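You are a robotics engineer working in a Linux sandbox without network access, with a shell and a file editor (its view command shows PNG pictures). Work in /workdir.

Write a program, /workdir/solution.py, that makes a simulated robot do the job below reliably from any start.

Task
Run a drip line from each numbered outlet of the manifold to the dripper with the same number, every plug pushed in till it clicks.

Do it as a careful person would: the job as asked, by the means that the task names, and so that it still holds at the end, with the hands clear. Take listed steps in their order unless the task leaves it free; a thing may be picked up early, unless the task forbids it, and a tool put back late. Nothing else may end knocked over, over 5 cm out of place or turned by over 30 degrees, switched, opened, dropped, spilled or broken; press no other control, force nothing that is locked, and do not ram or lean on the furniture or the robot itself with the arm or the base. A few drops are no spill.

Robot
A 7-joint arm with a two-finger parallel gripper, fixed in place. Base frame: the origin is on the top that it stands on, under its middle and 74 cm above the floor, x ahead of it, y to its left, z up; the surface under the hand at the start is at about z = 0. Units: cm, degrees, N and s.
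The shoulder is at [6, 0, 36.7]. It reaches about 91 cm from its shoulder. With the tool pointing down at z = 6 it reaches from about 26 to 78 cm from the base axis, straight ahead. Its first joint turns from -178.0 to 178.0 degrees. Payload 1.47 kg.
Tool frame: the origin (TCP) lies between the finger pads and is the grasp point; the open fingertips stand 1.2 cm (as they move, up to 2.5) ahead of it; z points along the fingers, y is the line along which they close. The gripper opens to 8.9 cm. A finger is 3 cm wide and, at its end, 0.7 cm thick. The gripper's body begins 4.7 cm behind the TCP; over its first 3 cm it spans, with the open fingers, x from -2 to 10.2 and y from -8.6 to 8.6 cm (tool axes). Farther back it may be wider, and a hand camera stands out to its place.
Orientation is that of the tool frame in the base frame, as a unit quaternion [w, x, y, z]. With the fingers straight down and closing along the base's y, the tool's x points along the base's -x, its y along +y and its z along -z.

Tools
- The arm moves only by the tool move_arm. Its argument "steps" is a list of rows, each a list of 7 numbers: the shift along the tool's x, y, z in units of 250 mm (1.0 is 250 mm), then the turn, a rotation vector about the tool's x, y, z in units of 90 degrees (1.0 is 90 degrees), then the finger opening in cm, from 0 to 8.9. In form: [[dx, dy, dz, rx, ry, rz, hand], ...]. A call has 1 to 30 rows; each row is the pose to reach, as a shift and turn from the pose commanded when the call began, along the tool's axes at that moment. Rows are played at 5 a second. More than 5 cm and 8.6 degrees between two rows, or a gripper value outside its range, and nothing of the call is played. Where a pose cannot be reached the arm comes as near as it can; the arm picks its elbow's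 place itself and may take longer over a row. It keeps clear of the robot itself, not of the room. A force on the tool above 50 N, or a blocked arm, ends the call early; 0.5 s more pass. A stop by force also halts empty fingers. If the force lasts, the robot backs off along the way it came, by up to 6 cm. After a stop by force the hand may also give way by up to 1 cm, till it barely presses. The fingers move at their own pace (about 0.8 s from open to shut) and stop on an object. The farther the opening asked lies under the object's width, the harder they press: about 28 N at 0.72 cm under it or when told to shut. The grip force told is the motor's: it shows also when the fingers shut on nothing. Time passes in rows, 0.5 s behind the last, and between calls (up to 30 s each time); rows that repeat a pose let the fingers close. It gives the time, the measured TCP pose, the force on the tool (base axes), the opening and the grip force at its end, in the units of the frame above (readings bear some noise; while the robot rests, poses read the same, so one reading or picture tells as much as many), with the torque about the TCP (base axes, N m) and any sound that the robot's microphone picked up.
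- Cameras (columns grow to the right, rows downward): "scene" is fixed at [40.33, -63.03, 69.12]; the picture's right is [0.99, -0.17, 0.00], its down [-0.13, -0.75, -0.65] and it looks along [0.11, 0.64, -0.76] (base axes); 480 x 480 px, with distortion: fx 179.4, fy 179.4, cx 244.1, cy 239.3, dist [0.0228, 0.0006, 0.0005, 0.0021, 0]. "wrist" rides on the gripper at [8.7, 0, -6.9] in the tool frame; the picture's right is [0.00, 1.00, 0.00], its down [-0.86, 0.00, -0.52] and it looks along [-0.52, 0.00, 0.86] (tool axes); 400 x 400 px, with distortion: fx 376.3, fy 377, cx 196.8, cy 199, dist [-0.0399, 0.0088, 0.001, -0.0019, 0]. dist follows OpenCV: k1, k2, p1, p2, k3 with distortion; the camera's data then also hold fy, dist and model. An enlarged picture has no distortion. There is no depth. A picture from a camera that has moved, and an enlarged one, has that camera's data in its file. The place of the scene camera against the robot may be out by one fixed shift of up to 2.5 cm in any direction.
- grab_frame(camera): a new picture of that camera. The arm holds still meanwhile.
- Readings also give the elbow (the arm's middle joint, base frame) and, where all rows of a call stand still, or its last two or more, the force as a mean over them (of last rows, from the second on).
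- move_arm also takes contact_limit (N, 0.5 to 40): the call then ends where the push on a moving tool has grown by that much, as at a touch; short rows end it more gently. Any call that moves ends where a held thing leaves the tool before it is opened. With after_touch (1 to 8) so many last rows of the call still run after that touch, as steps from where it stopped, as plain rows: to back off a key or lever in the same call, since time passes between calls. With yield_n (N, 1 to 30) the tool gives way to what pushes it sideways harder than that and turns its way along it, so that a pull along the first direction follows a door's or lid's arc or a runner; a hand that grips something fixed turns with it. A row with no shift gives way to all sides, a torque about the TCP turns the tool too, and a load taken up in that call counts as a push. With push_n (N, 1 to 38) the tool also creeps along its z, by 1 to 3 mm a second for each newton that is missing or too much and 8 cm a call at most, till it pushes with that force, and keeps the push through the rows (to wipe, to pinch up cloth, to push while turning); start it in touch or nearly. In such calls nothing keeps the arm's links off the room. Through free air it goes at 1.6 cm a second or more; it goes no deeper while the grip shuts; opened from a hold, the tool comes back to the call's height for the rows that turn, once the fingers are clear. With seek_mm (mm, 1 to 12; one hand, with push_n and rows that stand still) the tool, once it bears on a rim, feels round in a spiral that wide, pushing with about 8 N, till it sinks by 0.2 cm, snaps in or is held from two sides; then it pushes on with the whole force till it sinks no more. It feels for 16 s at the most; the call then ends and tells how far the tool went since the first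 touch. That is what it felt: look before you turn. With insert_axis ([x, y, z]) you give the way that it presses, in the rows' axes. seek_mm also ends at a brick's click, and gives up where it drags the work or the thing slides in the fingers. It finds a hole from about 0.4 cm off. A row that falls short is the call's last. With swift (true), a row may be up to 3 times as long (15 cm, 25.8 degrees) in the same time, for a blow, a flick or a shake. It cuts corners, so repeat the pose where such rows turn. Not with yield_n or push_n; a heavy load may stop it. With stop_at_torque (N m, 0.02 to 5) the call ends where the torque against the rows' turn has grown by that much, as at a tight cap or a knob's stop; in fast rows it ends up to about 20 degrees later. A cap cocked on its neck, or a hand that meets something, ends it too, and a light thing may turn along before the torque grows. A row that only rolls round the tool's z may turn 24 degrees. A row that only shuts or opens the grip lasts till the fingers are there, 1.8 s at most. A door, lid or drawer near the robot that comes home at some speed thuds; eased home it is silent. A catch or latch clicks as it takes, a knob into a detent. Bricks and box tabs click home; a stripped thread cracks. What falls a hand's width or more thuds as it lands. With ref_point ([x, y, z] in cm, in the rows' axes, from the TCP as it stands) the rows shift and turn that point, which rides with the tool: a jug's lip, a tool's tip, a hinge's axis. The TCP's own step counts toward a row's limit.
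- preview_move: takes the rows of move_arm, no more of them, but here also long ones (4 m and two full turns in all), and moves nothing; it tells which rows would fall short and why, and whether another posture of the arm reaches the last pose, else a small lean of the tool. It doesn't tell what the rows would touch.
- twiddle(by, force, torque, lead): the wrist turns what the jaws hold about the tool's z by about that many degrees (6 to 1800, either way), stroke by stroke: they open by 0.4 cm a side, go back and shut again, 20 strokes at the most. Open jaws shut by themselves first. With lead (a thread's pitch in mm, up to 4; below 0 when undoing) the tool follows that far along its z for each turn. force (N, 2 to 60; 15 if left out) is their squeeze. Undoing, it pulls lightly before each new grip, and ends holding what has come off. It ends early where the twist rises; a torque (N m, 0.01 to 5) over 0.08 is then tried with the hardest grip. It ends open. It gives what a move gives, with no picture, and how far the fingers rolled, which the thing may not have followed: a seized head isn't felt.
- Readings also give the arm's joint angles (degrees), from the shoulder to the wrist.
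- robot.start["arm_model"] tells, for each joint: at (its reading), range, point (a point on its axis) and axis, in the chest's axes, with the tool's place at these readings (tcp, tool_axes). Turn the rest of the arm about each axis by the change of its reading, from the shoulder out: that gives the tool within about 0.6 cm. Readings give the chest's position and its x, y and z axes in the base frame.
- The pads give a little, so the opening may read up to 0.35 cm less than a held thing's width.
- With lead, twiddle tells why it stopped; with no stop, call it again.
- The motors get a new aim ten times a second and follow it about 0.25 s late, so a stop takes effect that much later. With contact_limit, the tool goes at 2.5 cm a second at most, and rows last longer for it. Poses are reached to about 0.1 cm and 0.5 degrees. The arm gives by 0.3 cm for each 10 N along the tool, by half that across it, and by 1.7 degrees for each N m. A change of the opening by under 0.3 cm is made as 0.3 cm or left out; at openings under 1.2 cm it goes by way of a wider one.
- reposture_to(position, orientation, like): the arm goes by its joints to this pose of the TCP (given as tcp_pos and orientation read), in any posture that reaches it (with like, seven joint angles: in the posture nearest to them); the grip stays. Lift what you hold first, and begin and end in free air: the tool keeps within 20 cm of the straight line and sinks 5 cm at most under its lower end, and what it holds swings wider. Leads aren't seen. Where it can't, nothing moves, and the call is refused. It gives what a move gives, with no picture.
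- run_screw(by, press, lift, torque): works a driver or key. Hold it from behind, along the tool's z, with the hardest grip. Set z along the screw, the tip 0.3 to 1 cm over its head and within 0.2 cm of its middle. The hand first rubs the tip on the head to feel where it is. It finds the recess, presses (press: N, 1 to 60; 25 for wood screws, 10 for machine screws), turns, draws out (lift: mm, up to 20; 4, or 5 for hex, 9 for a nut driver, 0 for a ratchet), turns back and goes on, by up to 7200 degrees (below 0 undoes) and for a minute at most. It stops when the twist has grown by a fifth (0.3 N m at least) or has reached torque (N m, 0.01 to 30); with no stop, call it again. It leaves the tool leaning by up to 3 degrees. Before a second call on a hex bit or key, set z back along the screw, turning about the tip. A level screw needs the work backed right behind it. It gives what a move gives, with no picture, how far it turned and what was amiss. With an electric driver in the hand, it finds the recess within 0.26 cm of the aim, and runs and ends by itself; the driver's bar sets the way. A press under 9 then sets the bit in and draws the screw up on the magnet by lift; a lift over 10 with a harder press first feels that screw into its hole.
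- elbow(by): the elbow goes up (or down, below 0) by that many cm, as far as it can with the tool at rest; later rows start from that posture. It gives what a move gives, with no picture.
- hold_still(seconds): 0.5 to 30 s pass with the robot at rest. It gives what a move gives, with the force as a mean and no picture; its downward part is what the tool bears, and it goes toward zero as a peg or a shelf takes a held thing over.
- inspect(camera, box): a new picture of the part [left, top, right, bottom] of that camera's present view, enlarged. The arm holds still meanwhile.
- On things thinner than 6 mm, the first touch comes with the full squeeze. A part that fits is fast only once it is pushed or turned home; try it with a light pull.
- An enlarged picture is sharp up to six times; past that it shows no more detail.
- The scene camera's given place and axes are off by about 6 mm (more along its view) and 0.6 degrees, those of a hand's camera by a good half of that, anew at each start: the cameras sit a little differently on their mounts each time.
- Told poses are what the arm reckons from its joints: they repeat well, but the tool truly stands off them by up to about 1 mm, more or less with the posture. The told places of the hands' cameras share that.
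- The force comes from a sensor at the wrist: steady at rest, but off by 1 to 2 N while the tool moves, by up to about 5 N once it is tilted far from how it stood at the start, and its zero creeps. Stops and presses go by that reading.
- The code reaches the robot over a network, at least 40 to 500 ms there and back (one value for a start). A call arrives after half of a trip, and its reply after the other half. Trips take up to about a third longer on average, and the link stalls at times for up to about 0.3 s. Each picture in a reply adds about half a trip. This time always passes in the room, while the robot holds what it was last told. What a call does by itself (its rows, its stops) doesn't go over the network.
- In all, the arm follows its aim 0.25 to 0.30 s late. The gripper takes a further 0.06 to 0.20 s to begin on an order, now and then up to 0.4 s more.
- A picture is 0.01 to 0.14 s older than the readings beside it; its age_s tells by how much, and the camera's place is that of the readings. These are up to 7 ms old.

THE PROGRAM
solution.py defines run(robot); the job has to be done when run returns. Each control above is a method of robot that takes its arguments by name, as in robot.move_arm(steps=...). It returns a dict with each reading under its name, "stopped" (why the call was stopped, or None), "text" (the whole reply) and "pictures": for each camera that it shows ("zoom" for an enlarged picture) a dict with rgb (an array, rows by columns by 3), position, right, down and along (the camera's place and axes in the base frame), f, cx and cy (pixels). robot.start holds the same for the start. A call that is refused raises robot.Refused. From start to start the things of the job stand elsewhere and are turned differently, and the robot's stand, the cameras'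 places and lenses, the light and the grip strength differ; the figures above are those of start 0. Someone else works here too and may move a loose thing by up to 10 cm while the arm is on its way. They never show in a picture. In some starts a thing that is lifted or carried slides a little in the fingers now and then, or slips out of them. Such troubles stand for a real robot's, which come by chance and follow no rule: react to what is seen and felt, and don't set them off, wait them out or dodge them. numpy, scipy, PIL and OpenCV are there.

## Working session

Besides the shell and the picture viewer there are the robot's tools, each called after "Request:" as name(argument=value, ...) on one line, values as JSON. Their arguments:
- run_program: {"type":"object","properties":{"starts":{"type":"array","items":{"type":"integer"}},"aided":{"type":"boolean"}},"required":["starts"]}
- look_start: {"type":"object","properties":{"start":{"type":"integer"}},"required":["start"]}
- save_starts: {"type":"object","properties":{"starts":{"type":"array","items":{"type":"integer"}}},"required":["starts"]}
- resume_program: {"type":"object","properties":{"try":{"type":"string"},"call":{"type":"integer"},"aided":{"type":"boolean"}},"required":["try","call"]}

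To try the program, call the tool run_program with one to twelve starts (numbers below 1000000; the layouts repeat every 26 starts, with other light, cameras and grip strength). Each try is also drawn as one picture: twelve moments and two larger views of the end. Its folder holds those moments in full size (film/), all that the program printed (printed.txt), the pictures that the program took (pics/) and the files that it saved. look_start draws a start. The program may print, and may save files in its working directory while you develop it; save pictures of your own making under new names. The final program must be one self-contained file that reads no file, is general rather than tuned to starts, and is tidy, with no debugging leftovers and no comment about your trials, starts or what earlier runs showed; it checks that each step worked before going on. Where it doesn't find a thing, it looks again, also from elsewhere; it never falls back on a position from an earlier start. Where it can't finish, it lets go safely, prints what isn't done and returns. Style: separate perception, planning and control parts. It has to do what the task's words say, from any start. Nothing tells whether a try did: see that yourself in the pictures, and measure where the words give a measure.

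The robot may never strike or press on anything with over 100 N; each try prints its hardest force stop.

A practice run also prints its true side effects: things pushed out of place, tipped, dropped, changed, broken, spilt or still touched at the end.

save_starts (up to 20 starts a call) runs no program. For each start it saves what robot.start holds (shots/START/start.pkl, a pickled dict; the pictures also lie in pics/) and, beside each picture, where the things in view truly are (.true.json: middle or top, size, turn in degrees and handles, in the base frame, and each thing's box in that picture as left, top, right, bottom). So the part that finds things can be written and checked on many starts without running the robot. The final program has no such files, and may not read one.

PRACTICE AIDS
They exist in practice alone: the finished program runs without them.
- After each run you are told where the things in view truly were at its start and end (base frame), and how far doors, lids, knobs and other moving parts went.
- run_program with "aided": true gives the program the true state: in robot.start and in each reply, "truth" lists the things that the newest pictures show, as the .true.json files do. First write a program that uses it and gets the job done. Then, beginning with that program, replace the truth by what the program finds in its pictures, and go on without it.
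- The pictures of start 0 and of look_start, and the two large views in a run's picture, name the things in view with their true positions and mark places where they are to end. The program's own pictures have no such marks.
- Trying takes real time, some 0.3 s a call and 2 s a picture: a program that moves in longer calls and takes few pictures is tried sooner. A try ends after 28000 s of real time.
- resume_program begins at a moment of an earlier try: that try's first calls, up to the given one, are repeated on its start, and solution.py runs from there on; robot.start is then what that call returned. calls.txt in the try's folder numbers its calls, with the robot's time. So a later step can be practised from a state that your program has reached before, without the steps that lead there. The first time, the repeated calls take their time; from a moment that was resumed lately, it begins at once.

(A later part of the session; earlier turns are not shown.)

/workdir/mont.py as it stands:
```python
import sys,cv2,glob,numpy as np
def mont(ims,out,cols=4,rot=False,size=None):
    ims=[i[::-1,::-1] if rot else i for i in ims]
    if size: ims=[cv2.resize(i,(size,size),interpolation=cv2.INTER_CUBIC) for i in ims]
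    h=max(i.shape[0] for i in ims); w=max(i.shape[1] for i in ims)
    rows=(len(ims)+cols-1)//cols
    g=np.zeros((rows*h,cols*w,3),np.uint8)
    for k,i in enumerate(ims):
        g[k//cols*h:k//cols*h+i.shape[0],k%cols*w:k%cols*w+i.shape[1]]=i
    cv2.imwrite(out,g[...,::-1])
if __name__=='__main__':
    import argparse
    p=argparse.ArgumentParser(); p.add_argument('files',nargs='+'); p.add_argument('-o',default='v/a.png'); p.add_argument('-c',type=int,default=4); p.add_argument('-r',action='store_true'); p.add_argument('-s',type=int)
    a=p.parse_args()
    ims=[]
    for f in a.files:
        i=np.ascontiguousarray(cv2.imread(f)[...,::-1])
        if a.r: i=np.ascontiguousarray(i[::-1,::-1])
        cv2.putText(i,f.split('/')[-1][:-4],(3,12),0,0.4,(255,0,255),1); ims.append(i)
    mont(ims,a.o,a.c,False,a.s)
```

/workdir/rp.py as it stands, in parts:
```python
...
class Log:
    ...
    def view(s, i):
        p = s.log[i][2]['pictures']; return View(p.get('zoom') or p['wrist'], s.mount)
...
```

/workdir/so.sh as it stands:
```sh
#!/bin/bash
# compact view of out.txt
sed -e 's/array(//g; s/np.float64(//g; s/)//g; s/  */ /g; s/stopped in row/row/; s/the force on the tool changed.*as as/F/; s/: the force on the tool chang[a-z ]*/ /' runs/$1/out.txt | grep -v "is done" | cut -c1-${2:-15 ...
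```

Request:
run_program(starts=[21,24,28,29,32,34,35,36,39,42,45,46], aided=true)

```text
start 21: the program ran to its end; ended at 994 s after 430 calls; force stops 0; side effects: none; picture: runs/020_start21/film.png
truly, at the start (base frame, cm): drip line middle [51.4, -45.2, 0.3]; drip line middle [53.4, -25.8, 0.3]; drip line plug middle [45.0, -34.1, 0.7], turned 122.0 degrees; drip line plug middle [42.4, -29.8, 0.7], turned 122.0 degrees; drip line middle [46.9, -30.0, 1.0]; drip line middle [54.9, -12.2, 0.3]; drip line plug middle [43.2, -11.7, 0.7], turned 75.0 degrees; drip line plug middle [44.5, -6.9, 0.7], turned 75.0 degrees; drip line middle [55.5, 12.6, 0.3]; drip line plug middle [44.7, 8.0, 0.7], turned 101.0 degrees; drip line plug middle [43.8, 12.9, 0.7], turned 101.0 degrees
truly, at the end (base frame, cm): drip line middle [42.2, -37.4, 2.6]; drip line middle [42.0, 2.5, 3.2]; drip line plug middle [32.7, -10.8, 4.5], turned 91.0 degrees; drip line plug middle [32.7, 16.0, 4.5], turned 89.0 degrees; drip line middle [41.4, -14.6, 3.3]; drip line plug middle [32.7, 0.0, 4.5], turned 89.0 degrees; drip line middle [42.4, -27.7, 2.6]; drip line middle [41.8, -6.0, 3.1]; drip line plug middle [32.7, 7.9, 4.5], turned 88.0 degrees
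done 5 setbacks 0 pinches 0 parks 2

start 24: the program ran to its end; ended at 877 s after 361 calls; force stops 0; side effects: none; picture: runs/020_start24/film.png
truly, at the start (base frame, cm): drip line middle [55.4, -46.5, 0.3]; drip line plug middle [45.8, -53.2, 0.7], turned 112.0 degrees; drip line plug middle [43.9, -48.6, 0.7], turned 112.0 degrees; drip line middle [52.4, -30.4, 0.5]; drip line plug middle [42.2, -36.1, 0.7], turned 108.0 degrees; drip line plug middle [41.0, -31.8, 0.8], turned 110.0 degrees; drip line middle [49.5, -26.2, 0.5]; drip line plug middle [37.7, -25.1, 0.7], turned 73.0 degrees; drip line plug middle [39.4, -20.5, 0.7], turned 74.0 degrees; drip line middle [53.1, -4.7, 0.6]; drip line plug middle [43.6, -11.5, 0.7], turned 113.0 degrees; drip line plug middle [41.5, -6.8, 0.7], turned 112.0 degrees; drip line middle [46.3, -5.0, 0.3]; drip line plug middle [35.2, -9.2, 0.7], turned 98.0 degrees; drip line plug middle [34.8, -4.1, 0.7], turned 99.0 degrees
truly, at the end (base frame, cm): drip line middle [42.2, -42.3, 2.3]; drip line plug middle [32.8, -29.7, 4.5], turned 88.0 degrees; drip line middle [41.6, -11.0, 3.4]; drip line plug middle [32.7, 3.0, 4.5], turned -92.0 degrees; drip line plug middle [32.7, -24.9, 4.5], turned -88.0 degrees; drip line middle [42.1, -2.4, 3.1]; drip line plug middle [32.7, -15.7, 4.5], turned 93.0 degrees; drip line plug middle [32.8, 10.9, 4.5], turned 88.0 degrees; drip line middle [42.4, -32.8, 2.5]; drip line plug middle [32.8, -20.4, 4.5], turned 88.0 degrees; drip line middle [41.3, -19.6, 3.1]; drip line plug middle [32.7, -34.1, 4.5], turned 93.0 degrees; drip line plug middle [32.7, -5.0, 4.5], turned 89.0 degrees
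done 5 setbacks 0 pinches 0 parks 2

start 28: the program ran to its end; ended at 890 s after 392 calls; force stops 0; side effects: none; picture: runs/020_start28/film.png
truly, at the start (base frame, cm): drip line middle [56.3, 2.9, 0.4]; drip line plug middle [45.5, -1.4, 0.9], turned 99.0 degrees; drip line plug middle [44.6, 3.2, 0.7], turned 101.0 degrees; drip line middle [43.0, -2.8, 0.3]; drip line plug middle [31.4, -1.5, 0.7], turned 71.0 degrees; drip line plug middle [33.0, 3.3, 0.7], turned 71.0 degrees; drip line middle [48.4, 15.7, 0.3]; drip line plug middle [37.4, 11.7, 0.7], turned 98.0 degrees; drip line plug middle [36.7, 16.7, 0.7], turned 98.0 degrees; drip line middle [53.8, 32.4, 0.3]; drip line plug middle [42.2, 33.8, 0.7], turned 71.0 degrees; drip line plug middle [43.8, 38.5, 0.7], turned 71.0 degrees; drip line middle [54.1, 55.7, 0.3]; drip line plug middle [44.5, 49.0, 0.7], turned 113.0 degrees; drip line plug middle [42.6, 53.6, 0.7], turned 113.0 degrees
truly, at the end (base frame, cm): drip line middle [41.3, 30.4, 3.0]; drip line plug middle [32.7, 15.9, 4.5], turned 92.0 degrees; drip line plug middle [32.8, 44.9, 4.5], turned 87.0 degrees; drip line middle [42.5, 17.4, 2.9]; drip line plug middle [32.7, 5.1, 4.5], turned 92.0 degrees; drip line plug middle [32.8, 29.5, 4.5], turned 88.0 degrees; drip line middle [41.6, 38.9, 2.7]; drip line plug middle [32.7, 25.0, 4.5], turned 91.0 degrees; drip line plug middle [32.7, 52.9, 4.5], turned 87.0 degrees; drip line middle [42.4, 7.8, 3.0]; drip line plug middle [32.8, -4.9, 4.5], turned 92.0 degrees; drip line plug middle [32.8, 20.3, 4.5], turned 88.0 degrees; drip line middle [41.8, 47.7, 2.6]; drip line plug middle [32.7, 34.3, 4.5], turned 93.0 degrees; drip line plug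 middle [32.7, 61.0, 4.5], turned 89.0 degrees
done 5 setbacks 0 pinches 1 parks 2

start 29: the program ran to its end; ended at 850 s after 364 calls; force stops 0; side effects: none; picture: runs/020_start29/film.png
truly, at the start (base frame, cm): drip line middle [52.6, -50.8, 0.3]; drip line plug middle [41.9, -55.5, 0.7], turned 101.0 degrees; drip line plug middle [40.9, -50.6, 0.7], turned 101.0 degrees; drip line middle [48.6, -40.7, 0.3]; drip line plug middle [37.1, -43.0, 0.7], turned 89.0 degrees; drip line plug middle [37.2, -38.0, 0.7], turned 89.0 degrees; drip line middle [47.8, -26.4, 0.3]; drip line plug middle [36.5, -23.1, 0.7], turned 61.0 degrees; drip line plug middle [38.9, -18.7, 0.7], turned 61.0 degrees; drip line middle [48.2, -6.0, 0.3]; drip line plug middle [37.4, -10.5, 0.7], turned 101.0 degrees; drip line plug middle [36.5, -5.6, 0.7], turned 101.0 degrees; drip line middle [52.8, 2.7, 0.3]; drip line plug middle [41.6, -0.7, 0.7], turned 95.0 degrees; drip line plug middle [41.2, 4.3, 0.7], turned 95.0 degrees
truly, at the end (base frame, cm): drip line middle [42.2, -37.4, 2.5]; drip line plug middle [32.7, -50.0, 4.5], turned 91.0 degrees; drip line plug middle [32.7, -24.7, 4.5], turned 88.0 degrees; drip line middle [42.0, 2.7, 3.1]; drip line plug middle [32.8, -10.7, 4.5], turned 92.0 degrees; drip line plug middle [32.7, 16.0, 4.5], turned 89.0 degrees; drip line middle [41.7, -6.0, 3.1]; drip line plug middle [32.7, -19.9, 4.5], turned 92.0 degrees; drip line plug middle [32.7, 8.0, 4.5], turned 89.0 degrees; drip line middle [42.4, -27.6, 2.5]; drip line plug middle [32.7, -39.9, 4.5], turned 92.0 degrees; drip line plug middle [32.7, -15.4, 4.5], turned 89.0 degrees; drip line middle [41.3, -14.8, 3.1]; drip line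 plug middle [32.7, -29.1, 4.5], turned 92.0 degrees; drip line plug middle [32.8, -0.1, 4.5], turned 87.0 degrees
done 5 setbacks 0 pinches 0 parks 2

start 32: the program ran to its end; ended at 1123 s after 476 calls; force stops 0; side effects: none; picture: runs/020_start32/film.png
truly, at the start (base frame, cm): drip line middle [46.5, 11.1, 0.5]; drip line plug middle [35.7, 6.2, 0.7], turned 102.0 degrees; drip line plug middle [34.8, 11.6, 0.7], turned 101.0 degrees; drip line middle [48.2, 11.2, 0.7]; drip line plug middle [38.7, 19.3, 0.8], turned 34.0 degrees; drip line plug middle [48.2, 23.8, 0.8], turned 15.0 degrees; drip line middle [46.1, 36.1, 0.3]; drip line plug middle [35.3, 31.7, 0.7], turned 97.0 degrees; drip line plug middle [34.1, 37.4, 0.7], turned 97.0 degrees; drip line middle [52.4, 45.7, 0.5]; drip line plug middle [40.5, 47.3, 0.7], turned 69.0 degrees; drip line plug middle [43.9, 54.4, 0.8], turned 56.0 degrees; drip line middle [45.2, 55.8, 0.3]; drip line plug middle [34.6, 60.9, 0.7], turned 52.0 degrees; drip line plug middle [37.7, 64.8, 0.7], turned 52.0 degrees
truly, at the end (base frame, cm): drip line middle [42.3, 17.7, 3.6]; drip line plug middle [32.7, 30.4, 4.5], turned -91.0 degrees; drip line plug middle [32.7, 5.0, 4.5], turned -90.0 degrees; drip line middle [41.3, 40.4, 3.2]; drip line plug middle [32.7, 25.9, 4.5], turned 92.0 degrees; drip line plug middle [32.7, 54.9, 4.5], turned 88.0 degrees; drip line middle [41.3, 50.1, 3.1]; drip line plug middle [32.7, 35.1, 4.5], turned 93.0 degrees; drip line plug middle [32.7, 63.0, 4.5], turned 89.0 degrees; drip line middle [42.5, 27.4, 3.1]; drip line plug middle [32.7, 15.1, 4.5], turned 92.0 degrees; drip line plug middle [32.7, 39.5, 4.5], turned 88.0 degrees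; drip line middle [41.5, 56.3, 2.8]; drip line plug middle [32.7, 44.2, 4.5], turned 91.0 degrees; drip line plug middle [32.7, 70.9, 4.5], turned 87.0 degrees
done 5 setbacks 0 pinches 1 parks 3

start 34: the program ran to its end; ended at 894 s after 398 calls; force stops 0; side effects: none; picture: runs/020_start34/film.png
truly, at the start (base frame, cm): drip line middle [52.8, -0.4, 0.6]; drip line plug middle [41.2, 0.4, 1.2], turned 101.0 degrees; drip line middle [44.5, 3.0, 0.3]; drip line plug middle [33.5, 6.9, 0.7], turned 82.0 degrees; drip line middle [48.6, 27.8, 0.3]; drip line plug middle [36.9, 28.2, 0.7], turned 76.0 degrees; drip line plug middle [38.1, 33.0, 0.7], turned 76.0 degrees; drip line middle [46.3, 36.8, 0.3]; drip line plug middle [34.8, 38.5, 0.7], turned 69.0 degrees; drip line plug middle [36.5, 43.1, 0.7], turned 69.0 degrees; drip line middle [54.0, 52.9, 0.3]; drip line plug middle [42.6, 50.2, 0.7], turned 91.0 degrees; drip line plug middle [42.5, 55.2, 0.7], turned 91.0 degrees
truly, at the end (base frame, cm): drip line middle [42.5, 17.3, 2.9]; drip line plug middle [32.7, 5.0, 4.5], turned 91.0 degrees; drip line plug middle [32.7, 29.5, 4.5], turned 88.0 degrees; drip line middle [41.3, 30.4, 3.1]; drip line plug middle [32.7, 15.9, 4.5], turned 92.0 degrees; drip line plug middle [32.7, 45.0, 4.5], turned 89.0 degrees; drip line middle [41.8, 47.6, 2.6]; drip line plug middle [32.7, 34.2, 4.5], turned 91.0 degrees; drip line plug middle [32.7, 61.0, 4.5], turned 89.0 degrees; drip line middle [41.6, 39.1, 2.8]; drip line plug middle [32.8, 25.1, 4.5], turned 93.0 degrees; drip line plug middle [32.7, 53.0, 4.5], turned 89.0 degrees; drip line middle [42.3, 7.7, 3.1]; drip line plug middle [32.7, -5.0, 4.5], turned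 91.0 degrees; drip line plug middle [32.8, 20.3, 4.5], turned 88.0 degrees
done 5 setbacks 0 pinches 0 parks 2

start 35: the program ran to its end; ended at 944 s after 365 calls; force stops 0; side effects: none; picture: runs/020_start35/film.png
truly, at the start (base frame, cm): drip line middle [51.5, 4.4, 0.3]; drip line plug middle [39.8, 4.5, 0.7], turned 77.0 degrees; drip line plug middle [40.8, 9.4, 0.7], turned 77.0 degrees; drip line middle [47.5, 15.5, 0.3]; drip line plug middle [36.7, 19.9, 0.7], turned 56.0 degrees; drip line plug middle [39.5, 24.0, 0.7], turned 56.0 degrees; drip line middle [46.7, 34.7, 0.3]; drip line plug middle [35.6, 30.8, 0.7], turned 97.0 degrees; drip line plug middle [35.0, 35.7, 0.7], turned 97.0 degrees; drip line middle [55.3, 52.9, 0.5]; drip line plug middle [44.7, 47.0, 0.7], turned 108.0 degrees; drip line plug middle [43.6, 54.0, 0.8], turned 97.0 degrees; drip line middle [45.7, 53.7, 0.3]; drip line plug middle [34.3, 50.7, 0.7], turned 92.0 degrees; drip line plug middle [34.2, 55.7, 0.7], turned 93.0 degrees
truly, at the end (base frame, cm): drip line middle [42.4, 27.4, 2.8]; drip line plug middle [32.7, 15.1, 4.5], turned 92.0 degrees; drip line plug middle [32.7, 39.6, 4.5], turned 89.0 degrees; drip line middle [41.3, 40.4, 3.0]; drip line plug middle [32.7, 25.9, 4.5], turned 91.0 degrees; drip line plug middle [32.7, 54.9, 4.5], turned 87.0 degrees; drip line middle [41.6, 49.0, 2.8]; drip line plug middle [32.7, 35.1, 4.5], turned 92.0 degrees; drip line plug middle [32.7, 62.9, 4.5], turned 87.0 degrees; drip line middle [41.9, 57.8, 2.8]; drip line plug middle [32.7, 44.3, 4.5], turned 92.0 degrees; drip line plug middle [32.7, 71.0, 4.5], turned 89.0 degrees; drip line middle [42.4, 17.8, 3.0]; drip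 line plug middle [32.8, 5.1, 4.5], turned 92.0 degrees; drip line plug middle [32.7, 30.3, 4.5], turned 88.0 degrees
done 5 setbacks 0 pinches 0 parks 1

start 36: the program ran to its end; ended at 1014 s after 407 calls; force stops 0; side effects: none; picture: runs/020_start36/film.png
truly, at the start (base frame, cm): drip line middle [62.6, 4.5, 0.3]; drip line plug middle [52.1, -0.7, 0.7], turned 104.0 degrees; drip line plug middle [50.9, 4.1, 0.7], turned 104.0 degrees; drip line middle [53.9, 16.1, 0.3]; drip line plug middle [44.7, 8.8, 0.7], turned 116.0 degrees; drip line plug middle [42.5, 13.3, 0.7], turned 116.0 degrees; drip line middle [46.2, 31.1, 0.3]; drip line plug middle [37.8, 23.0, 0.7], turned 121.0 degrees; drip line plug middle [35.2, 27.3, 0.7], turned 121.0 degrees; drip line middle [49.9, 41.6, 0.3]; drip line plug middle [41.1, 33.9, 0.7], turned 118.0 degrees; drip line plug middle [38.7, 38.3, 0.7], turned 118.0 degrees; drip line middle [43.8, 52.9, 0.3]; drip line plug middle [32.3, 50.3, 0.7], turned 90.0 degrees; drip line plug middle [32.3, 55.3, 0.7], turned 90.0 degrees
truly, at the end (base frame, cm): drip line middle [41.3, 30.5, 3.3]; drip line plug middle [32.7, 15.9, 4.5], turned 92.0 degrees; drip line plug middle [32.7, 45.0, 4.5], turned 88.0 degrees; drip line middle [41.6, 38.9, 2.8]; drip line plug middle [32.7, 25.1, 4.5], turned 91.0 degrees; drip line plug middle [32.8, 52.9, 4.5], turned 87.0 degrees; drip line middle [42.4, 7.8, 3.1]; drip line plug middle [32.8, -4.9, 4.5], turned 92.0 degrees; drip line plug middle [32.8, 20.3, 4.5], turned 88.0 degrees; drip line middle [42.4, 17.4, 3.0]; drip line plug middle [32.7, 5.0, 4.5], turned 91.0 degrees; drip line plug middle [32.7, 29.6, 4.5], turned 89.0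 degrees; drip line middle [41.9, 47.6, 2.9]; drip line plug middle [32.8, 60.9, 4.5], turned -93.0 degrees; drip line plug middle [32.8, 34.3, 4.5], turned -88.0 degrees
done 5 setbacks 0 pinches 1 parks 3

start 39: the program ran to its end; ended at 953 s after 369 calls; force stops 0; side effects: none; picture: runs/020_start39/film.png
truly, at the start (base frame, cm): drip line middle [49.9, -47.4, 0.3]; drip line plug middle [39.7, -53.3, 0.7], turned 108.0 degrees; drip line plug middle [38.2, -48.5, 0.7], turned 108.0 degrees; drip line middle [52.7, -36.9, 0.3]; drip line plug middle [41.3, -39.5, 0.7], turned 90.0 degrees; drip line plug middle [41.3, -34.5, 0.7], turned 90.0 degrees; drip line middle [48.8, -25.4, 0.3]; drip line plug middle [37.6, -22.1, 0.7], turned 61.0 degrees; drip line plug middle [40.0, -17.7, 0.7], turned 61.0 degrees; drip line middle [47.1, -14.1, 0.3]; drip line plug middle [36.0, -10.5, 0.7], turned 60.0 degrees; drip line plug middle [38.5, -6.2, 0.7], turned 60.0 degrees; drip line middle [57.0, -6.4, 0.3]; drip line plug middle [45.8, -3.0, 0.7], turned 61.0 degrees; drip line plug middle [48.3, 1.4, 0.7], turned 61.0 degrees
truly, at the end (base frame, cm): drip line middle [42.2, -42.2, 2.4]; drip line plug middle [32.7, -54.9, 4.5], turned 92.0 degrees; drip line plug middle [32.7, -29.7, 4.5], turned 88.0 degrees; drip line middle [41.7, -11.2, 3.1]; drip line plug middle [32.7, -25.0, 4.5], turned 91.0 degrees; drip line plug middle [32.7, 2.9, 4.5], turned 88.0 degrees; drip line middle [42.0, -2.4, 3.1]; drip line plug middle [32.7, -15.8, 4.5], turned 91.0 degrees; drip line plug middle [32.7, 11.0, 4.5], turned 90.0 degrees; drip line middle [42.3, -32.7, 2.5]; drip line plug middle [32.7, -45.0, 4.5], turned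 91.0 degrees; drip line plug middle [32.7, -20.5, 4.5], turned 88.0 degrees; drip line middle [41.3, -19.6, 3.2]; drip line plug middle [32.7, -34.1, 4.5], turned 92.0 degrees; drip line plug middle [32.7, -5.1, 4.5], turned 88.0 degrees
done 5 setbacks 0 pinches 0 parks 2

start 42: the program ran to its end; ended at 992 s after 394 calls; force stops 0; side effects: none; picture: runs/020_start42/film.png
truly, at the start (base frame, cm): drip line middle [46.1, -60.6, 0.3]; drip line middle [51.8, -41.8, 0.5]; drip line plug middle [40.8, -45.7, 0.7], turned 97.0 degrees; drip line plug middle [40.0, -40.8, 0.7], turned 98.0 degrees; drip line middle [56.8, -36.7, 0.5]; drip line plug middle [46.3, -32.4, 0.8], turned 54.0 degrees; drip line plug middle [47.9, -29.0, 0.7], turned 60.0 degrees; drip line middle [56.5, -26.2, 0.3]; drip line plug middle [45.1, -23.4, 0.7], turned 64.0 degrees; drip line plug middle [47.3, -18.9, 0.7], turned 64.0 degrees; drip line middle [47.3, -14.2, 0.3]; drip line plug middle [35.6, -12.7, 0.7], turned 69.0 degrees; drip line plug middle [37.4, -8.0, 0.7], turned 69.0 degrees
truly, at the end (base frame, cm): drip line middle [42.0, -7.4, 3.1]; drip line plug middle [32.8, -20.7, 4.5], turned 92.0 degrees; drip line plug middle [32.7, 6.0, 4.5], turned 89.0 degrees; drip line middle [42.1, -47.3, 2.4]; drip line middle [41.7, -16.0, 3.1]; drip line plug middle [32.7, -2.0, 4.5], turned 88.0 degrees; drip line middle [42.4, -37.8, 2.4]; drip line plug middle [32.8, -25.5, 4.5], turned 88.0 degrees; drip line middle [41.4, -24.6, 3.0]; drip line plug middle [32.7, -10.1, 4.5], turned 88.0 degrees
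done 5 setbacks 0 pinches 0 parks 2

start 45: the program ran to its end; ended at 904 s after 362 calls; force stops 0; side effects: none; picture: runs/020_start45/film.png
truly, at the start (base frame, cm): drip line middle [53.2, 9.8, 0.3]; drip line plug middle [43.0, 3.9, 0.7], turned 108.0 degrees; drip line plug middle [41.5, 8.7, 0.7], turned 108.0 degrees; drip line middle [57.2, 28.5, 0.3]; drip line plug middle [48.0, 21.2, 0.7], turned 116.0 degrees; drip line plug middle [45.8, 25.8, 0.7], turned 115.0 degrees; drip line middle [50.3, 28.3, 0.5]; drip line plug middle [39.3, 24.4, 0.7], turned 94.0 degrees; drip line plug middle [38.9, 29.4, 0.7], turned 94.0 degrees; drip line middle [44.9, 50.9, 0.3]; drip line plug middle [33.3, 49.2, 0.7], turned 86.0 degrees; drip line plug middle [33.7, 54.2, 0.7], turned 86.0 degrees; drip line middle [49.5, 59.0, 0.3]; drip line plug middle [37.9, 57.9, 0.7], turned 83.0 degrees; drip line plug middle [38.5, 62.9, 0.7], turned 83.0 degrees
truly, at the end (base frame, cm): drip line middle [42.5, 27.4, 2.9]; drip line plug middle [32.8, 15.1, 4.5], turned 92.0 degrees; drip line plug middle [32.7, 39.5, 4.5], turned 88.0 degrees; drip line middle [41.3, 40.5, 3.0]; drip line plug middle [32.7, 25.9, 4.5], turned 93.0 degrees; drip line plug middle [32.7, 55.0, 4.5], turned 88.0 degrees; drip line middle [41.6, 48.9, 2.8]; drip line plug middle [32.7, 35.0, 4.5], turned 91.0 degrees; drip line plug middle [32.7, 62.9, 4.5], turned 88.0 degrees; drip line middle [41.9, 57.8, 2.7]; drip line plug middle [32.7, 44.3, 4.5], turned 92.0 degrees; drip line plug middle [32.7, 71.0, 4.5], turned 88.0 degrees; drip line middle [42.4, 17.9, 3.1]; drip line plug middle [32.8, 5.1, 4.5], turned 92.0 degrees; drip line plug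 middle [32.7, 30.4, 4.5], turned 89.0 degrees
done 5 setbacks 0 pinches 0 parks 1

start 46: the program ran to its end; ended at 873 s after 372 calls; force stops 0; side effects: none; picture: runs/020_start46/film.png
truly, at the start (base frame, cm): drip line middle [55.2, 2.1, 0.3]; drip line plug middle [43.7, 0.0, 0.7], turned 88.0 degrees; drip line plug middle [43.9, 5.0, 0.7], turned 88.0 degrees; drip line middle [51.4, 12.8, 0.3]; drip line plug middle [40.4, 9.0, 0.7], turned 97.0 degrees; drip line plug middle [39.7, 14.0, 0.7], turned 97.0 degrees; drip line middle [48.7, 21.3, 0.3]; drip line plug middle [36.8, 20.0, 0.7], turned 85.0 degrees; drip line plug middle [37.9, 25.3, 0.7], turned 83.0 degrees; drip line middle [45.6, 33.4, 0.3]; drip line plug middle [34.4, 34.3, 0.7], turned 72.0 degrees; drip line plug middle [34.9, 38.9, 0.7], turned 73.0 degrees; drip line middle [58.1, 48.7, 0.3]; drip line plug middle [46.5, 49.8, 0.7], turned 72.0 degrees; drip line plug middle [48.0, 54.5, 0.7], turned 72.0 degrees
truly, at the end (base frame, cm): drip line middle [42.5, 17.5, 3.0]; drip line plug middle [32.8, 5.1, 4.5], turned 92.0 degrees; drip line plug middle [32.7, 29.6, 4.5], turned 89.0 degrees; drip line middle [41.2, 30.4, 3.1]; drip line plug middle [32.7, 15.8, 4.5], turned 91.0 degrees; drip line plug middle [32.7, 44.9, 4.5], turned 88.0 degrees; drip line middle [41.6, 39.1, 2.8]; drip line plug middle [32.7, 25.1, 4.5], turned 92.0 degrees; drip line plug middle [32.7, 53.0, 4.5], turned 89.0 degrees; drip line middle [42.3, 7.8, 3.2]; drip line plug middle [32.7, -5.0, 4.5], turned 91.0 degrees; drip line plug middle [32.7, 20.4, 4.5], turned 90.0 degrees; drip line middle [41.8, 47.6, 2.6]; drip line plug middle [32.7, 34.3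, 4.5], turned 91.0 degrees; drip line plug middle [32.7, 61.0, 4.5], turned 89.0 degrees
done 5 setbacks 0 pinches 0 parks 1
```

```bash
cd /workdir; grep "find_hole None" runs/0*_start*/out.txt | cut -c1-60 | tr '\n' ';'; echo; grep -h "STOP" runs/020_start*/out.txt | awk '{print $NF}' | wc -l; for d in runs/020_start*; do echo "$d: $(grep -c read_scene $d/out.txt) scenes, $(grep -c tip_miss $d/out.txt) tipmiss, $(grep -c 'heard snap' $d/out.txt) snaps, $(grep -c 'thud' $d/out.txt) thuds, $(grep -c REFUSED $d/out.txt) refused, $(grep -c STOP $d/out.txt) stops, $(tail -1 $d/out.txt)"; done; grep -h "\] take" runs/020_start*/out.txt | sed 's/.*]), //' | awk -F, '$2>0.05 || $4>0' ; grep -h seat_depth runs/020_start*/out.txt | awk '{print $NF}' | sort -n | sed -n '1,3p;$p'; grep -h tip_miss runs/020_start*/out.txt | awk '{print $NF}' | sort -n | tail -12 | tr '\n' ' '
```

```text
runs/015_start14/out.txt:   [451] find_hole None;runs/015_start4/out.txt:   [312] find_hole None;runs/016_start5/out.txt:   [309] find_hole None;runs/016_start5/out.txt:   [467] find_hole None;runs/018_start5/out.txt:   [102] find_hole None;runs/018_start5/out.txt:   [132] find_hole None;runs/018_start5/out.txt:   [165] find_hole None;runs/018_start5/out.txt:   [260] find_hole None;runs/020_start21/out.txt:   [186] find_hole None;runs/020_start21/out.txt:   [222] find_hole None;runs/020_start21/out.txt:   [254] find_hole None;runs/020_start24/out.txt:   [340] find_hole None;runs/020_start32/out.txt:   [384] find_hole None;
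0
runs/020_start21: 14 scenes, 12 tipmiss, 10 snaps, 0 thuds, 1 refused, 0 stops, cpu 87 calls 431
runs/020_start24: 13 scenes, 10 tipmiss, 10 snaps, 1 thuds, 1 refused, 0 stops, cpu 75 calls 362
runs/020_start28: 13 scenes, 10 tipmiss, 10 snaps, 0 thuds, 2 refused, 0 stops, cpu 78 calls 393
runs/020_start29: 13 scenes, 10 tipmiss, 10 snaps, 0 thuds, 1 refused, 0 stops, cpu 75 calls 365
runs/020_start32: 16 scenes, 12 tipmiss, 10 snaps, 1 thuds, 1 refused, 0 stops, cpu 97 calls 477
runs/020_start34: 13 scenes, 10 tipmiss, 10 snaps, 0 thuds, 1 refused, 0 stops, cpu 77 calls 399
runs/020_start35: 12 scenes, 10 tipmiss, 10 snaps, 0 thuds, 0 refused, 0 stops, cpu 72 calls 366
runs/020_start36: 14 scenes, 10 tipmiss, 10 snaps, 0 thuds, 2 refused, 0 stops, cpu 89 calls 408
runs/020_start39: 13 scenes, 10 tipmiss, 10 snaps, 0 thuds, 2 refused, 0 stops, cpu 74 calls 370
runs/020_start42: 13 scenes, 10 tipmiss, 10 snaps, 0 thuds, 2 refused, 0 stops, cpu 80 calls 395
runs/020_start45: 12 scenes, 10 tipmiss, 10 snaps, 0 thuds, 2 refused, 0 stops, cpu 72 calls 363
runs/020_start46: 12 scenes, 10 tipmiss, 10 snaps, 0 thuds, 0 refused, 0 stops, cpu 75 calls 373
2.3, 0.0, 'short', 0.2, 1.24)
None
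None
1.02
1.79
0.12 0.12 0.12 0.13 0.13 0.13 0.14 0.14 0.15 0.17 0.17 0.19 
```

View /workdir/runs/020_start32/film.png

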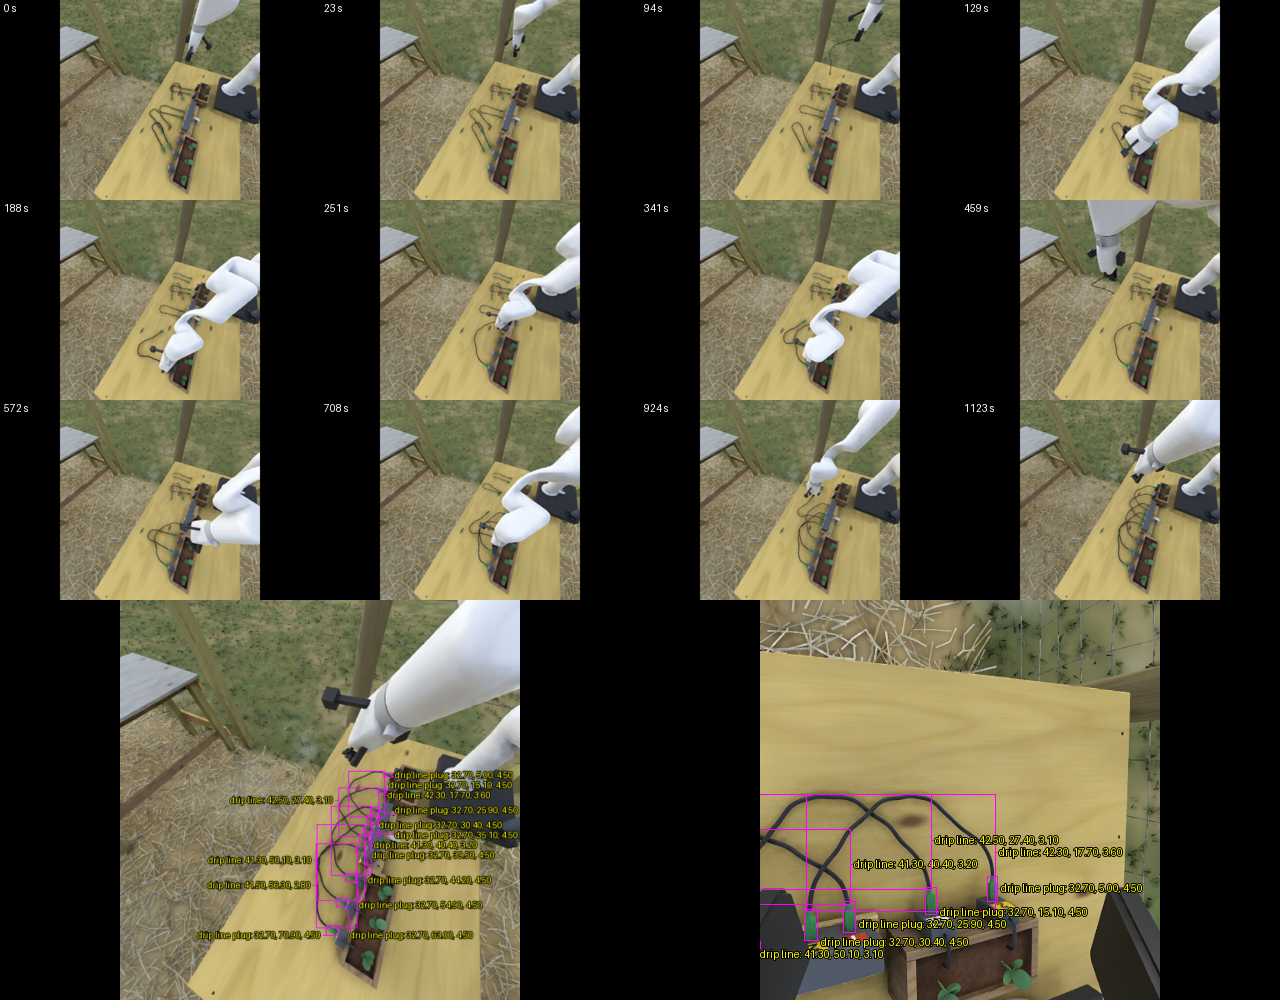

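```bash
cd /workdir && for s in 24 32; do ./so.sh 020_start$s 140 | grep -B4 -A2 thud; echo; done; grep -E "seat_depth (None|1\.[3-9])" runs/020_start*/out.txt; ./so.sh 020_start21 130 | sed -n '/\[186\]/,/\[290\]/p' | grep -E "measure|hole|miss|snap|seat"; ./so.sh 020_start32 130 | grep -E "measure|hole|miss|snap|seat|holds" | sed -n '1,60p' | grep -B3 -A6 "tip_miss None\|tip_miss 0.[2-9]\|tip_miss 0.19"
python3 - <<'EOF'
from rp import *
it=[('020_start21',186),('020_start21',222),('020_start21',254),('020_start24',340),('020_start32',384),('018_start5',102),('018_start5',165),('016_start5',309)]
mont([np.clip(Log(d).view(i).rgb*1.3,0,255).astype(np.uint8) for d,i in it],'v/a.png',4)
EOF
```

```text
 [30] opening_moves ['park [ 38. -25.] -17 15', 'park [ 40. -20.] -16 15', 'park [ 41. -32.] 20 15']
 [32] find_again ([ 38.01, -25.09], -17, 0.91, [-0.08, -0.14]
 [35] take ([ 38.96, -25.39, 2.7 ], 2.3, 0.0, 'short', 0.0, 1.23
 [35] parking_place [40.7 19.11]
 [36] heard thud [-0.5, 0.2, -0.2]
 [47] read_scene ('t=105', 10, [4.0, 3.5, 3.0, 2.9, 2.8], []
 [47] opening_moves ['park [ 51. -39.] 94 19', 'park [ 43. -38.] 83 19', 'park [ 44. -48.] 23 22']

 [207] measure_hold ([-1.08, 0.08, 1.91], [-0.08, 0.08, -0.09], 1.0
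 [207] find_hole ('blue', [31.44, 34.67, 4.89], [-0.17, -0.4 , 0.3 ]
 [210] tip_miss 0.09
 [222] seat_depth 1.79
 [224] heard thud [0.2, -0.1, 0.1]
 [226] holds_plug ('blue', 34.66884555982176, False
 [232] read_scene ('t=563', 10, [5.0, 6.1, 5.5, 5.9, 2.9], [13.2, 13.2, 13.2]

runs/020_start21/out.txt:   [102] seat_depth None
runs/020_start21/out.txt:   [206] seat_depth 1.44
runs/020_start21/out.txt:   [236] seat_depth 1.46
runs/020_start21/out.txt:   [269] seat_depth 1.36
runs/020_start24/out.txt:   [173] seat_depth 1.34
runs/020_start24/out.txt:   [353] seat_depth 1.32
runs/020_start32/out.txt:   [142] seat_depth None
runs/020_start32/out.txt:   [222] seat_depth 1.79
runs/020_start34/out.txt:   [201] seat_depth 1.3
runs/020_start34/out.txt:   [236] seat_depth 1.3
runs/020_start34/out.txt:   [362] seat_depth 1.33
runs/020_start35/out.txt:   [142] seat_depth 1.33
runs/020_start35/out.txt:   [205] seat_depth 1.34
runs/020_start35/out.txt:   [329] seat_depth 1.34
runs/020_start35/out.txt:   [357] seat_depth 1.34
runs/020_start36/out.txt:   [126] seat_depth 1.33
runs/020_start36/out.txt:   [153] seat_depth 1.32
runs/020_start36/out.txt:   [399] seat_depth 1.36
runs/020_start39/out.txt:   [301] seat_depth 1.3
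runs/020_start42/out.txt:   [356] seat_depth 1.31
 [186] measure_hold ([-0.91, 0. , 2.04], [0.09, 0. , 0.04], -0.9
 [186] find_hole None
 [190] tip_miss 0.19
 [190] measure_hold ([-0.8 , 0. , 2.03], [0.2 , 0. , 0.03], 3.7
 [194] tip_miss 0.05
 [203] heard snap [23.6, -0.2, -3.9]
 [206] seat_depth 1.44
 [222] measure_hold ([-0.86, -0.02, 2.06], [ 0.14, -0.02, 0.06], -0.7
 [222] find_hole None
 [226] tip_miss 0.06
 [233] heard snap [17.2, 0.9, -1.2]
 [236] seat_depth 1.46
 [254] measure_hold ([-0.9 , 0. , 2.03], [0.1 , 0. , 0.03], -1.4
 [254] find_hole None
 [258] tip_miss 0.17
 [266] heard snap [22.6, 0.0, -2.5]
 [269] seat_depth 1.36
 [284] measure_hold ([-0.92, -0.02, 2.03], [ 0.08, -0.02, 0.03], -1.0
 [284] find_hole ('red', [31.53, 0.09, 4.56], [ 0.09, -0.02, -0.15]
 [289] tip_miss 0.07
 [297] heard snap [19.8, -0.2, -2.8]
 [300] seat_depth 1.2
 [319] measure_hold ([-0.89, 0. , 2.04], [0.11, 0. , 0.04], -0.8
 [319] find_hole ('blue', [ 31.51, -19.85, 4.54], [ 0.1 , 0. , -0.16]
 [324] tip_miss 0.02
 [328] heard snap [9.3, 0.4, -2.1]
 [331] seat_depth 1.23
 [346] measure_hold ([-0.76, -0.01, 2.07], [ 0.24, -0.01, 0.07], -0.1
 [346] find_hole ('blue', [31.54, 8.09, 4.56], [ 0.09, -0.02, -0.15]
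 [350] tip_miss 0.1
 [355] heard snap [9.7, 0.0, -1.5]
 [358] seat_depth 1.27
 [376] measure_hold ([-0.94, 0. , 2.03], [0.06, 0. , 0.03], -0.5
 [376] find_hole ('green', [ 31.54, -10.68, 4.52], [ 0.11, 0. , -0.18]
 [381] tip_miss 0.15
 [389] heard snap [20.7, -0.6, -1.0]
 [392] seat_depth 1.14
 [408] measure_hold ([-0.88, -0.02, 2.07], [ 0.12, -0.02, 0.07], -0.1
 [408] find_hole ('green', [31.55, 16.08, 4.55], [ 0.09, 0. , -0.15]
 [413] tip_miss 0.11
 [419] heard snap [14.5, -2.1, -2.1]
 [422] seat_depth 1.15
```

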